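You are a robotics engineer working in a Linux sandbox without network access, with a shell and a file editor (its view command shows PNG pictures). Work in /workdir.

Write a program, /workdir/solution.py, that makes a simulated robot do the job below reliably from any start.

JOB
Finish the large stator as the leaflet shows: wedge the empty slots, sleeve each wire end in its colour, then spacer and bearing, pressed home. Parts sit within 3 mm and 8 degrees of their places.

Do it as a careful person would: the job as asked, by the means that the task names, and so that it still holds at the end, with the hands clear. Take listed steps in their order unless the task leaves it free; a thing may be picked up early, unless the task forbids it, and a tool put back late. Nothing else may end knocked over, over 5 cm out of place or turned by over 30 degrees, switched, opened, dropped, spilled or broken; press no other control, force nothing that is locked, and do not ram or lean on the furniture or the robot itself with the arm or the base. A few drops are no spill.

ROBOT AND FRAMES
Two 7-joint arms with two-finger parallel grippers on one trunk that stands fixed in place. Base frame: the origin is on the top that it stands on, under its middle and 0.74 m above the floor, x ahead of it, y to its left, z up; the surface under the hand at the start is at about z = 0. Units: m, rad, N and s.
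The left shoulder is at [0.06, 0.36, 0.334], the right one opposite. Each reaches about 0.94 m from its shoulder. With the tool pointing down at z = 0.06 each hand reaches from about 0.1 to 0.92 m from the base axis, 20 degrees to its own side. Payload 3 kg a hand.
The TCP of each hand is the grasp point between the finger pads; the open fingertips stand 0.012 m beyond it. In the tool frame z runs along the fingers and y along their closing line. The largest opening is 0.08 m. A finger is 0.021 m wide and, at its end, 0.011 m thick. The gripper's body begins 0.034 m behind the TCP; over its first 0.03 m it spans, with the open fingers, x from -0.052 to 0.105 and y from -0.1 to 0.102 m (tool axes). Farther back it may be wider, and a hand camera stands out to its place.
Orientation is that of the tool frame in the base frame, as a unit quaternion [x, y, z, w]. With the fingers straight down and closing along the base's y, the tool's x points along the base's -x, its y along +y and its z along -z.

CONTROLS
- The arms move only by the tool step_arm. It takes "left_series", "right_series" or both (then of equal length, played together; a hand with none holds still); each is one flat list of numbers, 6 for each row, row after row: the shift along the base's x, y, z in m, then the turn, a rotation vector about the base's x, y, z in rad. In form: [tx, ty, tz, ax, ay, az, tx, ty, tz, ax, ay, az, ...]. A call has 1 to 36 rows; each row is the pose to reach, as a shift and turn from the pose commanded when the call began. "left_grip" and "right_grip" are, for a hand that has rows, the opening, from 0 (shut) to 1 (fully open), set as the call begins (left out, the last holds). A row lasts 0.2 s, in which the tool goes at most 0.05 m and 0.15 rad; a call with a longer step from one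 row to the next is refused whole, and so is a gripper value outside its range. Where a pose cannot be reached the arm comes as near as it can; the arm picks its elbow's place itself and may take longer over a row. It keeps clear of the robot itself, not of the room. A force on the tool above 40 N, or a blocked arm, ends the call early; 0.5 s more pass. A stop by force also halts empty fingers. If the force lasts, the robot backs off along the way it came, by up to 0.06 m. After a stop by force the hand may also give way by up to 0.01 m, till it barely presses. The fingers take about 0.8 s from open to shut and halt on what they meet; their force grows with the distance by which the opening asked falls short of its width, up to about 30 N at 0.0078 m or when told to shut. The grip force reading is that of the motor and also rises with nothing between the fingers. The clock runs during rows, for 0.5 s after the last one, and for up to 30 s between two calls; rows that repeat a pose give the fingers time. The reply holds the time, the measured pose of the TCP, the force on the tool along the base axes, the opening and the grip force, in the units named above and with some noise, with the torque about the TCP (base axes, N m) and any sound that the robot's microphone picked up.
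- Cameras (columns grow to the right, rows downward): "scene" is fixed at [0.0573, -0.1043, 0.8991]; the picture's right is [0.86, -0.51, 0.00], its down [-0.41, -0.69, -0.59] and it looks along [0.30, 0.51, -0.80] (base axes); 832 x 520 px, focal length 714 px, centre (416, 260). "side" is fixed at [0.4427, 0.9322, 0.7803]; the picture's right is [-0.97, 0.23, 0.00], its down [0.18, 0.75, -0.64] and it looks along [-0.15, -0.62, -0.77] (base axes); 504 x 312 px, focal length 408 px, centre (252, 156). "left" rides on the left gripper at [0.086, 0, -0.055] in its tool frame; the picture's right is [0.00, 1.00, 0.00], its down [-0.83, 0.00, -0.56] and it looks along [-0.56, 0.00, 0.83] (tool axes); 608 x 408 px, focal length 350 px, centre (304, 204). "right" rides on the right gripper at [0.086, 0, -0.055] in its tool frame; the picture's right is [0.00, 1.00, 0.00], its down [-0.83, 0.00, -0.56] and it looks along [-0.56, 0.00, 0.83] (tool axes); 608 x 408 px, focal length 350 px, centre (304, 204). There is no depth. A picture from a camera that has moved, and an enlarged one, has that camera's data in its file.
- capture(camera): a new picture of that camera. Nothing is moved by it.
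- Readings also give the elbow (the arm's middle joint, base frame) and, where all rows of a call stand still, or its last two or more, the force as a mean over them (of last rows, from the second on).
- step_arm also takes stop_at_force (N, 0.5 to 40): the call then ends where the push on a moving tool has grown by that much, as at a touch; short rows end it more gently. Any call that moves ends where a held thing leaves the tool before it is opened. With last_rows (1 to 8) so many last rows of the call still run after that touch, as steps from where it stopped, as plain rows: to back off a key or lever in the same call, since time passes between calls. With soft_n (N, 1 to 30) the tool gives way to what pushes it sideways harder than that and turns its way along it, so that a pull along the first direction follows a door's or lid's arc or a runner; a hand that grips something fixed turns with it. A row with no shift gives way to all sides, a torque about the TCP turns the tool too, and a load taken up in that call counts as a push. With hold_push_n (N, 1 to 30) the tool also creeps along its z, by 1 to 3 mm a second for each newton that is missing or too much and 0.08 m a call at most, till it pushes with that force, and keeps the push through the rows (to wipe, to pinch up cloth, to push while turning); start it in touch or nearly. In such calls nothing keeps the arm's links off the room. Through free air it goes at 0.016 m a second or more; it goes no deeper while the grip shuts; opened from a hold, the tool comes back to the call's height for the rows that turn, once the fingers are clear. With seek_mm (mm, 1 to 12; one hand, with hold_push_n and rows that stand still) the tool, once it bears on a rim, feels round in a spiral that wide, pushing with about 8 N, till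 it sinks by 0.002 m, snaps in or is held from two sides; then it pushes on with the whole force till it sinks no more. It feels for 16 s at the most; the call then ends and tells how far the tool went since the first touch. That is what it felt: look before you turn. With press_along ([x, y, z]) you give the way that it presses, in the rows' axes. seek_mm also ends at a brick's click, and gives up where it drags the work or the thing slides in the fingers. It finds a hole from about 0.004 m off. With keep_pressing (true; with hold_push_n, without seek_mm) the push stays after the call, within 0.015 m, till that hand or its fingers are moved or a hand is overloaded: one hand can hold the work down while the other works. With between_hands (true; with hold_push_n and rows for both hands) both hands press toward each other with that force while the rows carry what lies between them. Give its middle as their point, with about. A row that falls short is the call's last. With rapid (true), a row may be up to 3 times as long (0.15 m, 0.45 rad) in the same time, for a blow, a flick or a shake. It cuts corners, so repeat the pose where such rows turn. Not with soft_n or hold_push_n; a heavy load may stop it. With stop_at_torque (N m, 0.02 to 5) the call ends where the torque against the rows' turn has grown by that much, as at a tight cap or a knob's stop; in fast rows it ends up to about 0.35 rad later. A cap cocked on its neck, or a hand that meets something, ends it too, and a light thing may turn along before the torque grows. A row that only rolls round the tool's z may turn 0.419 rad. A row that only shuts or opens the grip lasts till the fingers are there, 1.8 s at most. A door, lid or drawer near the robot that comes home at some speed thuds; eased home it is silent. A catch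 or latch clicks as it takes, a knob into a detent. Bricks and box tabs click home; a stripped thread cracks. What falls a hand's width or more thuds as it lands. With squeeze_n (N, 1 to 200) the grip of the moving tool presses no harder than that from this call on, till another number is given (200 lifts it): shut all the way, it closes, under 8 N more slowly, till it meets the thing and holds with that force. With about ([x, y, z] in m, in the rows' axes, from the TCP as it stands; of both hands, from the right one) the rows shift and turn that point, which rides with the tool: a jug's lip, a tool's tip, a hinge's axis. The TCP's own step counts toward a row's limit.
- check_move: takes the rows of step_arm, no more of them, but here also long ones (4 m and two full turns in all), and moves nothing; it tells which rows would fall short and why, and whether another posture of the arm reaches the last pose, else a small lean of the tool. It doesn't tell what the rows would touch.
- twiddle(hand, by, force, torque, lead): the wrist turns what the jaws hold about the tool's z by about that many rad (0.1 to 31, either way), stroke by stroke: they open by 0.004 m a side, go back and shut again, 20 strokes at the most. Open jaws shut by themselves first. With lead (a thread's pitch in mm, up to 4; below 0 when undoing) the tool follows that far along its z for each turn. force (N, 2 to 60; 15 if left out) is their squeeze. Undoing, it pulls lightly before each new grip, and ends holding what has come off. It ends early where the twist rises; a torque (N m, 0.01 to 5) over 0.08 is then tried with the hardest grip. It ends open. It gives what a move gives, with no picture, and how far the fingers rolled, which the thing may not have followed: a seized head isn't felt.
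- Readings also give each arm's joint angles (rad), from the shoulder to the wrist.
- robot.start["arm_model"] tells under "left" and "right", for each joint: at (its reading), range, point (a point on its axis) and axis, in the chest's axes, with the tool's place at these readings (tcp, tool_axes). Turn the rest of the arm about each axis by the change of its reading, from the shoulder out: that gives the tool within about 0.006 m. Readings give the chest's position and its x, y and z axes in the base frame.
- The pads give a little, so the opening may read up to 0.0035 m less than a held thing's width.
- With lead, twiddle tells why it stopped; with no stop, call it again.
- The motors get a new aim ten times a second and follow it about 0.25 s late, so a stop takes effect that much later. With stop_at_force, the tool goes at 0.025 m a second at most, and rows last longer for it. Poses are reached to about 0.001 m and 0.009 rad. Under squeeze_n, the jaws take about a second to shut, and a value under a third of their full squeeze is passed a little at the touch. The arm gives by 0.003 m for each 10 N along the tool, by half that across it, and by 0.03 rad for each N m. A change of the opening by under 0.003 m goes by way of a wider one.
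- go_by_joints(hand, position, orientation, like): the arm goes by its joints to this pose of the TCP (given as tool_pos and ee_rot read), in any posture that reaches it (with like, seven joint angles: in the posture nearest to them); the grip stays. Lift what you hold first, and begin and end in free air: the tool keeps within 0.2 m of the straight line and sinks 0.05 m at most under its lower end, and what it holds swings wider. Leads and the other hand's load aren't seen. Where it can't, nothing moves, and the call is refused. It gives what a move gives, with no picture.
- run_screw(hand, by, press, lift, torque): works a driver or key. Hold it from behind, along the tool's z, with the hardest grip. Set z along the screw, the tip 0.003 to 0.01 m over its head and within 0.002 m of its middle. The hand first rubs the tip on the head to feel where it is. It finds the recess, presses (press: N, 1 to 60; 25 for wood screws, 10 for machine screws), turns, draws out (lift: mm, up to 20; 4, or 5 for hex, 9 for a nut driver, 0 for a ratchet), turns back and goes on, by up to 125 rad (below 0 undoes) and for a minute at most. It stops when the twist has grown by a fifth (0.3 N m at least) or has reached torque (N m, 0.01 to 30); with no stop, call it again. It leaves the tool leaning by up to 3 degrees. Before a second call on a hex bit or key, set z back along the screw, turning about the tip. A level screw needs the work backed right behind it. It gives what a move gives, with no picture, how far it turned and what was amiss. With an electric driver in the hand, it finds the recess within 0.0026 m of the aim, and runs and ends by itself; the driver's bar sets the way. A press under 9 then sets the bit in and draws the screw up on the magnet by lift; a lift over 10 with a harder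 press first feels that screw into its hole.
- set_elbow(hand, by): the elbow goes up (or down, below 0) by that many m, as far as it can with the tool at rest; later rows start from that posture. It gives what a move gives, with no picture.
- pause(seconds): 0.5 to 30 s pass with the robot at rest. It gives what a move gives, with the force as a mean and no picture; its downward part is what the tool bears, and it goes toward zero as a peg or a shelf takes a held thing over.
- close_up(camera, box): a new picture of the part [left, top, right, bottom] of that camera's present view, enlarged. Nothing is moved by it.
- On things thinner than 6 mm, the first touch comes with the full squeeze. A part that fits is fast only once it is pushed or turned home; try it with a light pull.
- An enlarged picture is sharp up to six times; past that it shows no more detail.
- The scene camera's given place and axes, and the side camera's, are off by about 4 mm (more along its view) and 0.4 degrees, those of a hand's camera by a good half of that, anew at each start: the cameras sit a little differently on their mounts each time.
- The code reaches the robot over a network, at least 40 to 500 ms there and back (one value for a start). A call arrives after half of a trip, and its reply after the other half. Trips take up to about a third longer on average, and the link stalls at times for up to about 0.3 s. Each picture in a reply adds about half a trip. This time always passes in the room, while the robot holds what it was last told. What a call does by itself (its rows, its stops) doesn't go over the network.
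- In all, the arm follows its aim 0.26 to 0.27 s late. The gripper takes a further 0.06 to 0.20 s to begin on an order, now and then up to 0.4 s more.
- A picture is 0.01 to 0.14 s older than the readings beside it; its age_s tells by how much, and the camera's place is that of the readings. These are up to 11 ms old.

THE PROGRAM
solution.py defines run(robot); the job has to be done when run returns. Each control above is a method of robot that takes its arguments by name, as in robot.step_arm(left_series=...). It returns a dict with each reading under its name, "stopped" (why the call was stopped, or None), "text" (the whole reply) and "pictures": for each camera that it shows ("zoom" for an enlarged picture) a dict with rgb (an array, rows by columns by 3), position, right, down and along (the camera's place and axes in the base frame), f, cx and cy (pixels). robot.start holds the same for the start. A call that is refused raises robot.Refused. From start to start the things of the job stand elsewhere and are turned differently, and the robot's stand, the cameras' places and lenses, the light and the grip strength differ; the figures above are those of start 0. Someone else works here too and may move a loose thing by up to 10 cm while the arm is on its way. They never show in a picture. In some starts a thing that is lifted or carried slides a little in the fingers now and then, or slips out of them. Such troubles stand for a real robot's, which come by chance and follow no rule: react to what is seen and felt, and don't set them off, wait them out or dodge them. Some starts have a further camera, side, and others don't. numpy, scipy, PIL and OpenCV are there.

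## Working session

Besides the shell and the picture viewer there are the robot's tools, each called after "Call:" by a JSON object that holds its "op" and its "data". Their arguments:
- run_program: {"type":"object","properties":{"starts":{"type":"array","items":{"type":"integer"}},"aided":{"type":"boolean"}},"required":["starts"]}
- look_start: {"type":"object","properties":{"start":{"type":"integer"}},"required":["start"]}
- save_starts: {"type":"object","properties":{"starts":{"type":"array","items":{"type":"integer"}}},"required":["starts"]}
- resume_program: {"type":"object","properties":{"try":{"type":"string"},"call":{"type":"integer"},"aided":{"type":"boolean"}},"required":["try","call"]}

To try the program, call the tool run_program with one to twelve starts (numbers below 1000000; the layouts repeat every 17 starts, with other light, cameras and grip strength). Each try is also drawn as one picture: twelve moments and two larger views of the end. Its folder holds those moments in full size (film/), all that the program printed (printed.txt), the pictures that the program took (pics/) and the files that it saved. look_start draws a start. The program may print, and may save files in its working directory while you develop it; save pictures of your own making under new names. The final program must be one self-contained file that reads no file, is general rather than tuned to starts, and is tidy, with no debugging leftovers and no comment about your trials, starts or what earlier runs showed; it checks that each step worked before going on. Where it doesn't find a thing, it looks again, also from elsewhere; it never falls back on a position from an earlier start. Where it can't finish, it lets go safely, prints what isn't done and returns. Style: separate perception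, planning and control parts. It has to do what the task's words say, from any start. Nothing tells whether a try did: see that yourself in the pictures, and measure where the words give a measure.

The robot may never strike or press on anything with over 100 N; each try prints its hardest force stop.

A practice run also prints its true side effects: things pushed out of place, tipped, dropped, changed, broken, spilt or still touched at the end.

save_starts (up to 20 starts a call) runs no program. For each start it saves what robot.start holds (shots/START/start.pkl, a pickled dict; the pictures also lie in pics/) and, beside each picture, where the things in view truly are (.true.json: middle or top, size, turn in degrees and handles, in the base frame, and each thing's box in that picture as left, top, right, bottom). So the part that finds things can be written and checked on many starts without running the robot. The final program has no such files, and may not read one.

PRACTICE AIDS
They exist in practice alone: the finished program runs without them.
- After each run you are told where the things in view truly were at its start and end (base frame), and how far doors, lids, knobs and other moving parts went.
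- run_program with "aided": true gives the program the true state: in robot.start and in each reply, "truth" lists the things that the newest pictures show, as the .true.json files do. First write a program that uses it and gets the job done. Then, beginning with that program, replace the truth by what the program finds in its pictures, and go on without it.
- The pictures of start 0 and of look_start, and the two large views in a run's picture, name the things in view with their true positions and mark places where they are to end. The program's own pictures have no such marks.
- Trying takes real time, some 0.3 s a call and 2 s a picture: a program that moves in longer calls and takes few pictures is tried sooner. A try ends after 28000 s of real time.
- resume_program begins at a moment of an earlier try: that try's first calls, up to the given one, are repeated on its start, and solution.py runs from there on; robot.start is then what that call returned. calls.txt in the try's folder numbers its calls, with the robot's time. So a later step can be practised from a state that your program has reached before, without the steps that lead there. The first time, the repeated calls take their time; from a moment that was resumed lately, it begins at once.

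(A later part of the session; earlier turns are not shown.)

```bash
cd /workdir; ls; ls src dev runs; wc -l src/*
```

```text
__pycache__
dev
pics
runs
shots
solution.py
src
start0
dev:
b.sh
base.py
col.py
col2.py
ed.py
exp_common.py
geofit.py
geofit2.py
kin.py
layouts.py
lib.py
mont.py
ov.py
probe.py
rough.py
stitch.py
sv.py
t1.py
t_dbg.py
t_dbg2.py
t_plan.py
t_probe.py
t_survey.py
vis0.py

runs:
002_start0
003_start5
004_start4
005_start5
006_start5
007_start5
008_start5
009_start5
010_start4
011_start0
011_start1
011_start2
011_start3
011_start4
011_start5
011_start6
011_start7
011_start8
012_start8
013_start12
013_start15
013_start16
014_start5
015_start5
016_start0
016_start3
016_start5
017_start5
018_start0
018_start3
018_start5
019_start0
019_start3
019_start5
020_start0
020_start3
020_start5
021_start3
022_start0
022_start3
022_start5

src:
00_head.py
10_picture.py
20_find.py
25_measure.py
30_plan.py
40_control.py
50_job.py
90_debug.py
  141 src/00_head.py
  228 src/10_picture.py
  137 src/20_find.py
   85 src/25_measure.py
  364 src/30_plan.py
  134 src/40_control.py
  165 src/50_job.py
   11 src/90_debug.py
 1265 total
```

```bash
cd /workdir; cat src/00_head.py src/10_picture.py
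```

```text
"""Finish the large stator: wedges, then sleeves, then spacer and bearing.

Perception finds the things by colour from above and measures them by their
edges from close by.  Planning picks hand, grasp and arm posture for each part.
Control moves the arms, and the job at the end ties the three together.

Units are m, rad and N.  A pose is a 4 x 4 matrix in the base frame.
"""
from dataclasses import dataclass, field
from itertools import permutations

import cv2
import numpy as np
from scipy.optimize import least_squares
from scipy.sparse.csgraph import dijkstra
from scipy.spatial.distance import cdist
from scipy.spatial.transform import Rotation

MM = 1e-3
DEG = np.pi / 180
HANDS = ('left', 'right')


class Setback(Exception):
    """A step did not work; the message tells what was seen or felt."""


# ==========================================================================
# Geometry and the things of the job
# ==========================================================================

def pose(place=(0, 0, 0), axes=np.eye(3)):
    result = np.eye(4)
    result[:3, :3], result[:3, 3] = axes, place
    return result


def shift(x=0.0, y=0.0, z=0.0):
    return pose((x, y, z))


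def turn(x=0.0, y=0.0, z=0.0):
    return pose(axes=Rotation.from_rotvec([x, y, z]).as_matrix())


def nudge(step):
    """The pose for a shift and a rotation vector, six numbers in all."""
    return shift(*step[:3]) @ turn(*step[3:6])


def rotation_between(old, new):
    return Rotation.from_matrix(new[..., :3, :3] @ np.swapaxes(old[..., :3, :3], -1, -2)).as_rotvec()


def carried(frame, points):
    return points @ frame[:3, :3].T + frame[:3, 3]


def stood_up(frame):
    """The frame with its z turned upright."""
    return pose(frame[:3, 3]) @ turn(z=np.arctan2(frame[1, 0] - frame[0, 1], frame[0, 0] + frame[1, 1]))


def grid(*axes):
    return np.stack(np.meshgrid(*axes, indexing='ij'), -1).reshape(-1, len(axes))


def span(reach, step):
    count = round(reach / step)
    return np.arange(-count, count + 1) * step


@dataclass(frozen=True)
class Shape:
    """A kind of part.  Its frame lies in its top face, with z up and y along its width."""
    name: str
    length: float
    width: float
    thickness: float
    bore: float
    stored: float      # height of its top where it waits
    hold: float        # the TCP grips it this far above its top
    radius: float      # of its seat, from the stator's axis
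    entry: float       # height at which its foot meets the seat
    release: float     # height of its top when it is let go
    home: float        # height of its top when it is home


WEDGE = Shape('wedge', *np.array([28, 11.4, 3.2, 0, 34, 3, 55.5, 68, 90, 73]) * MM)
SLEEVE = Shape('sleeve', *np.array([32, 6.6, 6.6, 3.4, 46, -2, 36, 115, 110, 110]) * MM)
SPACER = Shape('spacer', *np.array([12, 22, 22, 12.4, 12, 3, 0, 113.3, 95, 89]) * MM)
BEARING = Shape('bearing', *np.array([10, 32, 32, 12, 10, 4.5, 0, 113.3, 103, 99]) * MM)
SLEEVE_COLOURS = ('black', 'red', 'yellow', 'blue')

STATOR_RADIUS, RIM_TOP, WINDING_TOP, COLLAR_TOP = np.array([62.5, 65, 74, 77.5]) * MM
SLOT_ANGLES = np.arange(12) * 30 * DEG
WIRE_ANGLES = (45 + 90 * np.arange(4)) * DEG
RACK_LENGTH, RACK_WIDTH, RACK_TOP = np.array([160, 44, 16]) * MM
RACK_STATIONS = np.array([-60, -20, 20, 60]) * MM
LEAFLET_WIDTH, LEAFLET_HEIGHT, LEAFLET_LEAN, LEAFLET_DEPTH = 0.42, 0.265, 0.138, 0.193


def box_round(frame, shape, margin):
    """The corners of a box round a part at this pose."""
    x, y = shape.thickness / 2 + margin, shape.width / 2 + margin
    return carried(frame, grid([-x, x], [-y, y], [-shape.length, 0]))


@dataclass(eq=False)
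class Part:
    shape: Shape
    colour: str
    pose: np.ndarray


@dataclass(eq=False)
class Seat:
    """A place on the stator that wants a part."""
    shape: Shape
    colour: str
    angle: float

    def pose(self, stator, top):
        return stator @ turn(z=self.angle) @ shift(self.shape.radius, 0, top)

    def __str__(self):
        if self.shape is WEDGE:
            return f'wedge at {self.angle / DEG:.0f} degrees'
        return f'{self.colour} {self.shape.name}'


@dataclass
class Scene:
    """What is known of the table.  The frames of the things lie in its top."""
    stator: np.ndarray = None
    leaflet: np.ndarray = None
    racks: list = field(default_factory=list)
    parts: list = field(default_factory=list)
    filled: list = field(default_factory=list)


# ==========================================================================
# Perception: pictures, colours and edges
# ==========================================================================

# Limits of log(red / green) and log(blue / green) in white light.
TINTS = {
    'table': ((-0.40, -0.36), (-0.08, -0.06)),
    'wood': ((0.10, -0.72), (0.46, -0.26)),
    'copper': ((0.42, -0.70), (0.95, -0.08)),
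    'brass': ((-0.15, -1.80), (0.36, -0.36)),
    'steel': ((-0.08, -0.16), (0.20, 0.14)),
    'white': ((-0.08, -0.27), (0.22, 0.14)),
    'black': ((-0.15, -0.32), (0.30, 0.20)),
    'red': ((0.72, -0.90), (4.00, 0.40)),
    'yellow': ((-0.05, -4.00), (0.50, -0.76)),
    'blue': ((-3.00, 0.24), (0.16, 3.00)),
}
TABLE_TINT = np.array([-0.18, -0.19])
GLARE = 225


def camera_pose(data):
    axes = np.array([data['right'], data['down'], data['along']]).T
    return pose(data['position'], Rotation.from_matrix(axes).as_matrix())


def tint_of(rgb):
    level = np.log(np.maximum(rgb, 0) + 4)
    return level[..., [0, 2]] - level[..., [1]]


class Picture:
    """A picture with its camera.  The mount corrects the camera's given pose."""

    def __init__(self, data, mount=np.eye(4), cast=np.zeros(2)):
        self.rgb = cv2.GaussianBlur(np.asarray(data['rgb'], np.float32), (0, 0), 0.8)
        self.given = camera_pose(data)
        self.camera = self.given @ mount
        self.focal = data['f']
        self.centre = np.array([data['cx'], data['cy']]) - 0.5
        self.cast = cast
        self.brightness = np.median(self.rgb[::8, ::8].max(-1))
        self.tensors = {}

    def project(self, points):
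        local = (points - self.camera[:3, 3]) @ self.camera[:3, :3]
        return self.centre + self.focal * local[..., :2] / np.maximum(local[..., 2:], MM)

    def scale(self, points):
        """Pixels per metre at these points."""
        return self.focal / np.maximum((points - self.camera[:3, 3]) @ self.camera[:3, 2], MM)

    def shows(self, points, border=2):
        pixels = self.project(points)
        return ((pixels >= border) & (pixels < np.array(self.rgb.shape[1::-1]) - border)).all(-1)

    def sample(self, image, points):
        pixels = np.atleast_2d(self.project(points)).astype(np.float32)
        pixels = pixels.reshape(-1, *pixels.shape[-2:])
        values = cv2.remap(image, pixels[..., 0], pixels[..., 1], cv2.INTER_LINEAR)
        return values.reshape(points.shape[:-1] + image.shape[2:])

    def balance(self):
        """Take the colour cast from the green table, which fills most of an overview."""
        tint = tint_of(self.rgb[::4, ::4]).reshape(-1, 2)
        green = (tint < [-0.03, 0.03]).all(1)
        self.cast = np.median(tint[green if green.any() else ~green], 0) - TABLE_TINT

    def is_colour(self, colour, points):
        """For each point, 1 where the picture shows this colour there, else 0."""
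        rgb = self.sample(self.rgb, points)
        tint, (low, high) = tint_of(rgb) - self.cast, TINTS[colour]
        found = ((tint > low) & (tint < high)).all(-1)
        if colour in ('black', 'white', 'steel'):
            dark = rgb.max(-1) < 0.5 * self.brightness
            found &= dark if colour == 'black' else ~dark
        if colour in ('white', 'steel'):
            found |= rgb.min(-1) > GLARE
        if colour == 'brass':
            found |= rgb[..., :2].min(-1) > 0.8 * GLARE
        return (found & self.shows(points)).astype(np.float32)

    def normals(self, edges):
        pixels = self.project(edges[:, :3])
        along = self.project(edges[:, :3] + 0.1 * MM * edges[:, 3:]) - pixels
        along /= np.linalg.norm(along, axis=1, keepdims=True) + 1e-12
        return pixels, along, along[:, ::-1] * [-1, 1]

    def tensor(self, blur):
        """The products of the picture's gradients, blurred over that many pixels."""
        if blur not in self.tensors:
            gx, gy = cv2.Sobel(self.rgb, -1, 1, 0) / 8, cv2.Sobel(self.rgb, -1, 0, 1) / 8
            products = np.dstack([(gx * gx).sum(2), (gx * gy).sum(2), (gy * gy).sum(2)])
            self.tensors[blur] = cv2.GaussianBlur(products, (0, 0), blur)
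        return self.tensors[blur]

    def edge_scores(self, edges, offsets, blur):
        """How well the picture's edges run along the model's, from -1 to 1, at each offset."""
        tensor = self.tensor(max(0.7, round(2 * blur * np.median(self.scale(edges[:, :3]))) / 2))
        nx, ny = self.normals(edges)[2].T
        xx, xy, yy = np.moveaxis(self.sample(tensor, edges[None, :, :3] + offsets[:, None]), -1, 0)
        across = xx * nx * nx + 2 * xy * nx * ny + yy * ny * ny
        return ((2 * across - xx - yy) / (xx + yy + 20)).mean(1)

    def find_edges(self, edges, reach):
        """The strongest edge across each model edge: which were found, their pixels and normals."""
        pixels, along, across = self.normals(edges)
        radius = np.ceil(np.clip(reach * np.median(self.scale(edges[:, :3])), 2, 60))
        steps, profile = span(radius + 1, 0.5), 0
        for aside in (-1.5, 0, 1.5):
            at = (pixels[:, None] + steps[:, None] * across[:, None] + aside * along[:, None]).astype(np.float32)
            profile = profile + cv2.remap(self.rgb, at[..., 0], at[..., 1], cv2.INTER_CUBIC) / 3
        slope = np.linalg.norm(profile[:, 2:] - profile[:, :-2], axis=2)
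        peak = slope.argmax(1)
        inner = np.clip(peak, 1, slope.shape[1] - 2)
        before, top, after = (slope[np.arange(len(peak)), inner + k] for k in (-1, 0, 1))
        offset = steps[inner + 1] + 0.25 * (before - after) / np.minimum(before - 2 * top + after, -1e-6)
        found = self.shows(edges[:, :3], radius + 3) & (peak == inner) & (top > 4)
        return found, (pixels + offset[:, None] * across)[found], across[found]


# Edge models are rows of a point and the edge's direction there.

def line(start, end, count=6):
    start, end = np.array(start, float), np.array(end, float)
    points = start + np.linspace(0.15, 0.85, count)[:, None] * (end - start)
    return np.c_[points, np.tile((end - start) / np.linalg.norm(end - start), (count, 1))]


def arc(centre, radius, count=24, first=0.0, last=2 * np.pi):
    angle = np.linspace(first, last, count, endpoint=False)
    cos, sin, zero = np.cos(angle), np.sin(angle), np.zeros(count)
    return np.c_[np.array(centre) + radius * np.c_[cos, sin, zero], -sin, cos, zero]


def rectangle(x, half_x, half_y, z):
    return np.vstack([line((x + s * half_x, -half_y, z), (x + s * half_x, half_y, z)) for s in (-1, 1)]
                     + [line((x - half_x, s * half_y, z), (x + half_x, s * half_y, z), 3) for s in (-1, 1)])


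def placed(frame, edges):
    return np.c_[carried(frame, edges[:, :3]), edges[:, 3:] @ frame[:3, :3].T]


def stator_edges():
    """The rim, the wedges that it comes with, the liners of the other slots, and the collars."""
    rim = arc((0, 0, RIM_TOP), STATOR_RADIUS, 8, 5 * DEG, 28 * DEG)
    wedge = rectangle(WEDGE.radius, 1.62 * MM, 5.8 * MM, WEDGE.home)
    slit = [line((58.5 * MM, y, RIM_TOP), (62 * MM, y, RIM_TOP), 3) for y in (-1.46 * MM, 1.46 * MM)]
    liner = np.vstack([rectangle(52.1 * MM, 1.5 * MM, 6.17 * MM, WEDGE.entry)] + slit)
    collar = arc((SLEEVE.radius, 0, COLLAR_TOP), 4.97 * MM)
    return np.vstack([placed(turn(z=a), np.vstack([rim, wedge if k % 3 else liner]))
                      for k, a in enumerate(SLOT_ANGLES)] + [placed(turn(z=a), collar) for a in WIRE_ANGLES])


def part_edges(shape, eye, depth):
    """The edges of a part that show from the eye (in its frame), down to that depth under its top."""
    x, y = shape.thickness / 2, shape.width / 2
    bearing = np.arctan2(eye[1], eye[0])
    if shape is WEDGE:
        corners = grid([-x, x], [-y, y])
        sight = corners - eye[:2]
        order = np.argsort((sight @ [-np.sin(bearing), np.cos(bearing)]) / np.linalg.norm(sight, axis=1))
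        flanks, edges = corners[order[[0, -1]]], [rectangle(0, x, y, 0)]
        if depth == shape.length:
            depth -= 3.5 * MM
            tips = np.c_[np.sign(flanks) * [0.65 * MM, 4.2 * MM], [-shape.length] * 2]
            edges = [line(*np.c_[-flanks, [0, 0]], 10), line(*tips, 10)]
            edges += [line(tip, (*flank, -depth)) for tip, flank in zip(tips, flanks)]
    else:
        aside = np.arccos(y / max(np.linalg.norm(eye[:2]), y))
        flanks = [y * np.array([np.cos(a), np.sin(a)]) for a in (bearing - aside, bearing + aside)]
        edges = [arc((0, 0, 0), y, 36), arc((0, 0, 0), shape.bore / 2, 24)]
        if depth == shape.length:
            edges.append(arc((0, 0, -depth), y, 14, bearing - aside, bearing + aside))
    count = int(np.clip(depth / shape.width * 6, 4, 16))
    return np.vstack(edges + [line((*flank, 0), (*flank, -depth), count) for flank in flanks])


def edge_score(picture, edges):
    return picture.edge_scores(edges, np.zeros((1, 3)), 0.15 * MM)[0]


def fit_edges(pictures, model, sigma, reaches, first=0.0):
    """The numbers, with a prior of that sigma about zero, that lay model(numbers, picture) on the edges."""
    sigma = np.asarray(sigma)
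    numbers = np.zeros(len(sigma)) + first
    for reach in reaches:
        targets = [picture.find_edges(model(numbers, picture), reach) for picture in pictures]

        def gaps(trial):
            result = []
            for picture, (found, pixels, across) in zip(pictures, targets):
                points = model(trial, picture)[found, :3]
                result.append(((picture.project(points) - pixels) * across).sum(1) / picture.scale(points))
            return np.concatenate(result)

        gap = gaps(numbers)
        slopes = np.array([(gaps(numbers + 1e-5 * unit) - gap) / 1e-5 for unit in np.eye(len(sigma))]).T
        step = np.zeros(len(sigma))
        for _ in range(8):
            left = gap + slopes @ step
            weight = 1 / (1 + (left / max(reach / 5, 0.08 * MM)) ** 2) / (0.2 * MM) ** 2
            step -= np.linalg.solve(slopes.T @ (slopes * weight[:, None]) + np.diag(sigma ** -2),
                                    slopes.T @ (weight * left) + (numbers + step) / sigma ** 2)
        numbers = numbers + step
    return numbers


def search_level(picture, frame, edges, reach, step, yaws=(0.0,)):
    """The best (score, pose) of an edge model among level shifts and turns of the frame."""
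    offsets = grid(span(reach, step), span(reach, step), [0.0])
    best = (-np.inf, frame)
    for yaw in yaws:
        turned = pose(frame[:3, 3], turn(z=yaw)[:3, :3] @ frame[:3, :3])
        scores = picture.edge_scores(placed(turned, edges), offsets, 0.4 * step)
        if scores.max() > best[0]:
            best = (scores.max(), shift(*offsets[scores.argmax()]) @ turned)
    return best


def refine(picture, frame, edges, sigma, reaches=(1.2 * MM, 0.8 * MM, 0.5 * MM, 0.4 * MM)):
    """The (score, pose) of an edge model after a fit with these priors in its own axes."""
    step = fit_edges([picture], lambda numbers, _: placed(frame @ nudge(numbers), edges), sigma, reaches)
    frame = frame @ nudge(step)
    return edge_score(picture, placed(frame, edges)), frame
```

```bash
cd /workdir; cat src/20_find.py src/25_measure.py
```

```text
# ==========================================================================
# Perception: the things of the job
# ==========================================================================

FIXED = 1e-6           # the prior of a number that is not to be fitted
GOOD_STATOR = 0.35     # the least edge score of the stator
WORK_RADIUS = 0.45     # the parts are sought this far round the stator


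def box_distance(u, v, half_u, half_v):
    return np.maximum(np.abs(u) - half_u, np.abs(v) - half_v)


def ring_distance(u, v, inner, outer):
    return np.abs(np.hypot(u, v) - (inner + outer) / 2) - (outer - inner) / 2


def match_shape(picture, colour, height, distance, size, step, yaws=(0.0,), count=4):
    """The best places (score, pose) where a colour fills a level shape and not its surroundings.

    distance(u, v) is the signed distance from the shape's outline; size bounds the shape.
    """
    xs, ys = np.arange(0.0, 0.75, step), np.arange(-0.45, 0.90, step)
    points = grid(xs, ys, [height]).reshape(len(xs), len(ys), 3)
    seen = picture.is_colour(colour, points)
    x, y = np.meshgrid(span(size + 8 * step, step), span(size + 8 * step, step), indexing='ij')
    best, best_yaw = np.full(seen.shape, -np.inf), np.zeros(seen.shape)
    for yaw in yaws:
        away = distance(x * np.cos(yaw) + y * np.sin(yaw), y * np.cos(yaw) - x * np.sin(yaw)) / step
        inside, around = away < 0, (away > 1.5) & (away < 7)
        score = cv2.filter2D(seen, -1, inside / inside.sum() - around / around.sum(), borderType=cv2.BORDER_CONSTANT)
        best_yaw[score > best] = yaw
        best = np.maximum(best, score)
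    matches = []
    for _ in range(count):
        i, j = np.unravel_index(best.argmax(), best.shape)
        matches.append((best[i, j], shift(xs[i], ys[j]) @ turn(z=best_yaw[i, j])))
        best[np.hypot(*np.meshgrid(xs - xs[i], ys - ys[j], indexing='ij')) < size] = -np.inf
    return matches


def gap(one, other):
    """The level distance between two poses."""
    return np.linalg.norm(one[:2, 3] - other[:2, 3])


def find_stator(picture):
    """The large stator: a copper ring whose rim, wedges and collars lie as in the model."""
    matches = match_shape(picture, 'copper', WINDING_TOP, lambda u, v: ring_distance(u, v, 24 * MM, 49 * MM),
                          50 * MM, 2 * MM)
    edges = stator_edges()[::2]
    score, frame = max((search_level(picture, frame, edges, 6 * MM, MM, span(45 * DEG, 3 * DEG))
                        for _, frame in matches), key=lambda found: found[0])
    log('stator score',round(score,2)) #DBG
    return frame if score > GOOD_STATOR else None


def find_leaflet(picture, stator):
    """The middle of the foot of the leaflet behind the stator, with x pointing into it."""
    def table_round_foot(u, v):
        inward = np.minimum(u, LEAFLET_WIDTH / 2 - np.abs(v))
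        return np.where((u > 16 * MM) | (inward < -16 * MM), np.nan, inward)

    matches = match_shape(picture, 'table', 0.0, table_round_foot, LEAFLET_WIDTH / 2 + 20 * MM, 3 * MM,
                          span(40 * DEG, 1.5 * DEG), 3)
    0 and log('leaflet',[(round(s,2),f[:2,3].round(3)) for s,f in matches]) #DBG
    matches = [frame for score, frame in matches
               if score > 0.6 and carried(np.linalg.inv(frame), stator[:3, 3])[0] < -STATOR_RADIUS]
    return min(matches, key=lambda frame: gap(frame, stator), default=None)


def body_points(part, depths):
    return carried(part.pose, grid([0.0], span(0.15 * part.shape.width, 0.15 * part.shape.width), -np.array(depths)))


def colour_share(picture, part):
    """The share of the part's body, or of a ring's top, that shows the part's colour."""
    shape = part.shape
    if shape in (SPACER, BEARING):
        points = carried(part.pose, arc((0, 0, 0), (shape.width + shape.bore) / 4)[:, :3])
    else:
        points = body_points(part, np.linspace(0, 2, 3) * MM if shape is WEDGE else np.linspace(6, 24, 7) * MM)
    return picture.is_colour(part.colour, points).mean()


def find_racks(picture, stator):
    """The wooden racks round the stator, and the wedges and sleeves that stand in them."""
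    matches = match_shape(picture, 'wood', RACK_TOP - MM,
                          lambda u, v: box_distance(u, v, RACK_LENGTH / 2, RACK_WIDTH / 2),
                          RACK_LENGTH / 2 + 4 * MM, 2 * MM, np.arange(0, 180, 3) * DEG)
    0 and log('racks',[(round(s,2),f[:2,3].round(3)) for s,f in matches]) #DBG
    outline = np.vstack([line((-RACK_LENGTH / 2, s * RACK_WIDTH / 2, 0), (RACK_LENGTH / 2, s * RACK_WIDTH / 2, 0), 30)
                         for s in (-1, 1)]
                        + [line((s * RACK_LENGTH / 2, -RACK_WIDTH / 2, 0), (s * RACK_LENGTH / 2, RACK_WIDTH / 2, 0), 12)
                           for s in (-1, 1)]) + [0, 0, RACK_TOP - MM, 0, 0, 0]
    racks, parts = [], []
    for score, rack in matches:
        if score < 0.55 or not 0.09 < gap(rack, stator) < WORK_RADIUS:
            continue
        _, rack = refine(picture, rack, outline, [3 * MM, 3 * MM, FIXED, FIXED, FIXED, 3 * DEG],
                         (4 * MM, 3 * MM, 2 * MM))
        racks.append(rack)
        for station in RACK_STATIONS:
            guesses = [Part(shape, colour, rack @ shift(station + dx, dy, shape.stored))
                       for shape, colour in [(WEDGE, 'white')] + [(SLEEVE, colour) for colour in SLEEVE_COLOURS]
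                       for dx, dy in grid(span(2 * MM, MM), span(2 * MM, 2 * MM))]
            shares = [colour_share(picture, guess) - 10 * gap(guess.pose, rack @ shift(station)) for guess in guesses]
            0 and log('  station',{c:round(max(s for s,g in zip(shares,guesses) if g.colour==c),2) for c in ('white',)+SLEEVE_COLOURS}) #DBG
            if max(shares) > 0.6:
                parts.append(guesses[np.argmax(shares)])
    return racks, parts


def find_ring(picture, stator, shape, colour):
    """The spacer or the bearing, lying on the table."""
    matches = match_shape(picture, colour, shape.stored,
                          lambda u, v: ring_distance(u, v, shape.bore / 2 + 0.5 * MM, shape.width / 2 - 0.5 * MM),
                          shape.width / 2, MM, count=8)
    best = (0.62, None)
    for score, frame in matches:
        if score > 0.3 and STATOR_RADIUS < gap(frame, stator) < WORK_RADIUS:
            frame = frame @ shift(z=shape.stored)
            edges = np.vstack([arc((0, 0, 0), shape.width / 2, 36), arc((0, 0, 0), shape.bore / 2, 24)])
            fit, frame = search_level(picture, frame, edges, 4 * MM, 0.5 * MM)
            part = Part(shape, colour, frame)
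            0 and log('  ',shape.name,frame[:2,3].round(3),round(score,2),round(fit,2),colour_share(picture,part).round(2)) #DBG
            best = max(best, (fit * colour_share(picture, part), part), key=lambda found: found[0])
    return best[1]


def read_overview(picture, stator):
    """The racks and the loose parts that a picture from above shows."""
    racks, parts = find_racks(picture, stator)
    rings = [find_ring(picture, stator, SPACER, 'brass'), find_ring(picture, stator, BEARING, 'steel')]
    return racks, parts + [ring for ring in rings if ring]


def calibrate(pictures, stator):
    """The stator's pose and the camera's mount, from pictures of the stator from several sides."""
    edges = stator_edges()
    sigma = np.array([10 * MM, 10 * MM, FIXED, FIXED, FIXED, 5 * DEG] + [3 * MM] * 3 + [0.3 * DEG] * 3)

    def model(numbers, picture):
        picture.camera = picture.given @ nudge(numbers[6:])
        return placed(stator @ nudge(numbers), edges)

    seen = [picture.project(placed(search_level(picture, stator, edges[::2], 9 * MM, 0.75 * MM,
                                                span(3 * DEG, 1.5 * DEG))[1], edges)[::10, :3]) for picture in pictures]

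    def gaps(numbers):
        points = [model(numbers, picture)[::10, :3] for picture in pictures]
        return np.concatenate([(picture.project(at) - pixels).ravel() / picture.scale(at).mean() / (3 * MM)
                               for picture, at, pixels in zip(pictures, points, seen)] + [numbers / sigma])

    numbers = least_squares(gaps, np.zeros(12), x_scale=sigma, loss='soft_l1').x
    numbers = fit_edges(pictures, model, sigma, np.array([2, 1.5, 1, 0.7, 0.5, 0.4]) * MM, numbers)
    score = min(edge_score(picture, model(numbers, picture)) for picture in pictures)
    log('calibrate',(numbers*1e3).round(2),[round(float(edge_score(p, model(numbers, p))),2) for p in pictures]) #DBG
    if score < GOOD_STATOR:
        raise Setback('the stator is not where it was seen')
    return stator @ nudge(numbers), nudge(numbers[6:])


def measure_stator(picture, stator):
    """The stator's pose from close by, or None."""
    edges = stator_edges()
    edges = edges[picture.shows(placed(stator, edges)[:, :3], 8)]
    _, frame = search_level(picture, stator, edges[::2], 6 * MM, 0.75 * MM, span(4 * DEG, 2 * DEG))
    score, frame = refine(picture, frame, edges, [MM, MM, 0.1 * MM, FIXED, FIXED, DEG])
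    log('  stator',round(score,2),((frame-stator)[:3,3]*1e3).round(2),(rotation_between(stator,frame)/DEG).round(2)) #DBG
    show('stator',picture,placed(frame,edges)) #DBG
    return frame if score > GOOD_STATOR else None


def seen_edges(picture, part, depth):
    return part_edges(part.shape, carried(np.linalg.inv(part.pose), picture.camera[:3, 3]), depth)


def measure_part(picture, part):
    """The pose of a waiting part from close by, or None."""
    shape = part.shape
    edges = seen_edges(picture, part, min(shape.length, shape.stored - RACK_TOP) if shape is WEDGE else shape.length)
    yaws = span(6 * DEG, 3 * DEG) if shape is WEDGE else (0.0,)
    _, frame = search_level(picture, part.pose, edges, 7 * MM, 0.35 * MM, yaws)
    lean = DEG if shape in (WEDGE, SLEEVE) else FIXED
    score, frame = refine(picture, frame, edges, [MM, MM, 0.05 * MM, lean, lean, 2 * DEG if shape is WEDGE else FIXED])
    share = colour_share(picture, Part(shape, part.colour, frame))
    log('  part',part.colour,round(score,2),round(share,2),((frame-part.pose)[:3,3]*1e3).round(2),(rotation_between(part.pose,frame)/DEG).round(2)) #DBG
    show('part',picture,placed(frame,edges)) #DBG
    return frame if score > 0.4 and share > 0.5 else None


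def measure_held(picture, tool, part, held):
    """How a part that should sit like this in the tool truly sits there, or None.

    Between the fingers it can only slide, and turn about their closing line.
    """
    shape = part.shape

    def edges_at(frame):
        return placed(frame, seen_edges(picture, Part(shape, part.colour, frame), shape.length))

    def fitted(first):
        step = fit_edges([picture], lambda numbers, _: edges_at(tool @ nudge(numbers) @ first),
                         [0.3 * MM, 0.5 * MM, 0.15 * MM, 0.5 * DEG, DEG, 0.5 * DEG if shape is WEDGE else FIXED],
                         np.array([1.0, 0.8, 0.6, 0.4]) * MM)
        return edge_score(picture, edges_at(tool @ nudge(step) @ first)), nudge(step) @ first

    score, found = fitted(held)
    offsets, slides = grid(span(6 * MM, 0.4 * MM), [found[1, 3] - held[1, 3]], span(10 * MM, 0.4 * MM)), []
    for swing in span(24 * DEG, 2 * DEG):
        trial = turn(y=swing) @ held
        scores = picture.edge_scores(edges_at(tool @ trial), offsets @ tool[:3, :3].T, 0.15 * MM)
        slides.append((scores.max(), shift(*offsets[scores.argmax()]) @ trial))
    slid_score, slid = fitted(max(slides, key=lambda slide: slide[0])[1])
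    log('  held',part.colour,*[(round(s,2),((f-held)[:3,3]*1e3).round(2),(rotation_between(held,f)/DEG).round(1)) for s,f in((score,found),(slid_score,slid))]) #DBG
    if slid_score > score + 0.25:
        score, found = slid_score, slid
    show('held',picture,edges_at(tool@found)) #DBG
    return found if score > 0.3 else None
```

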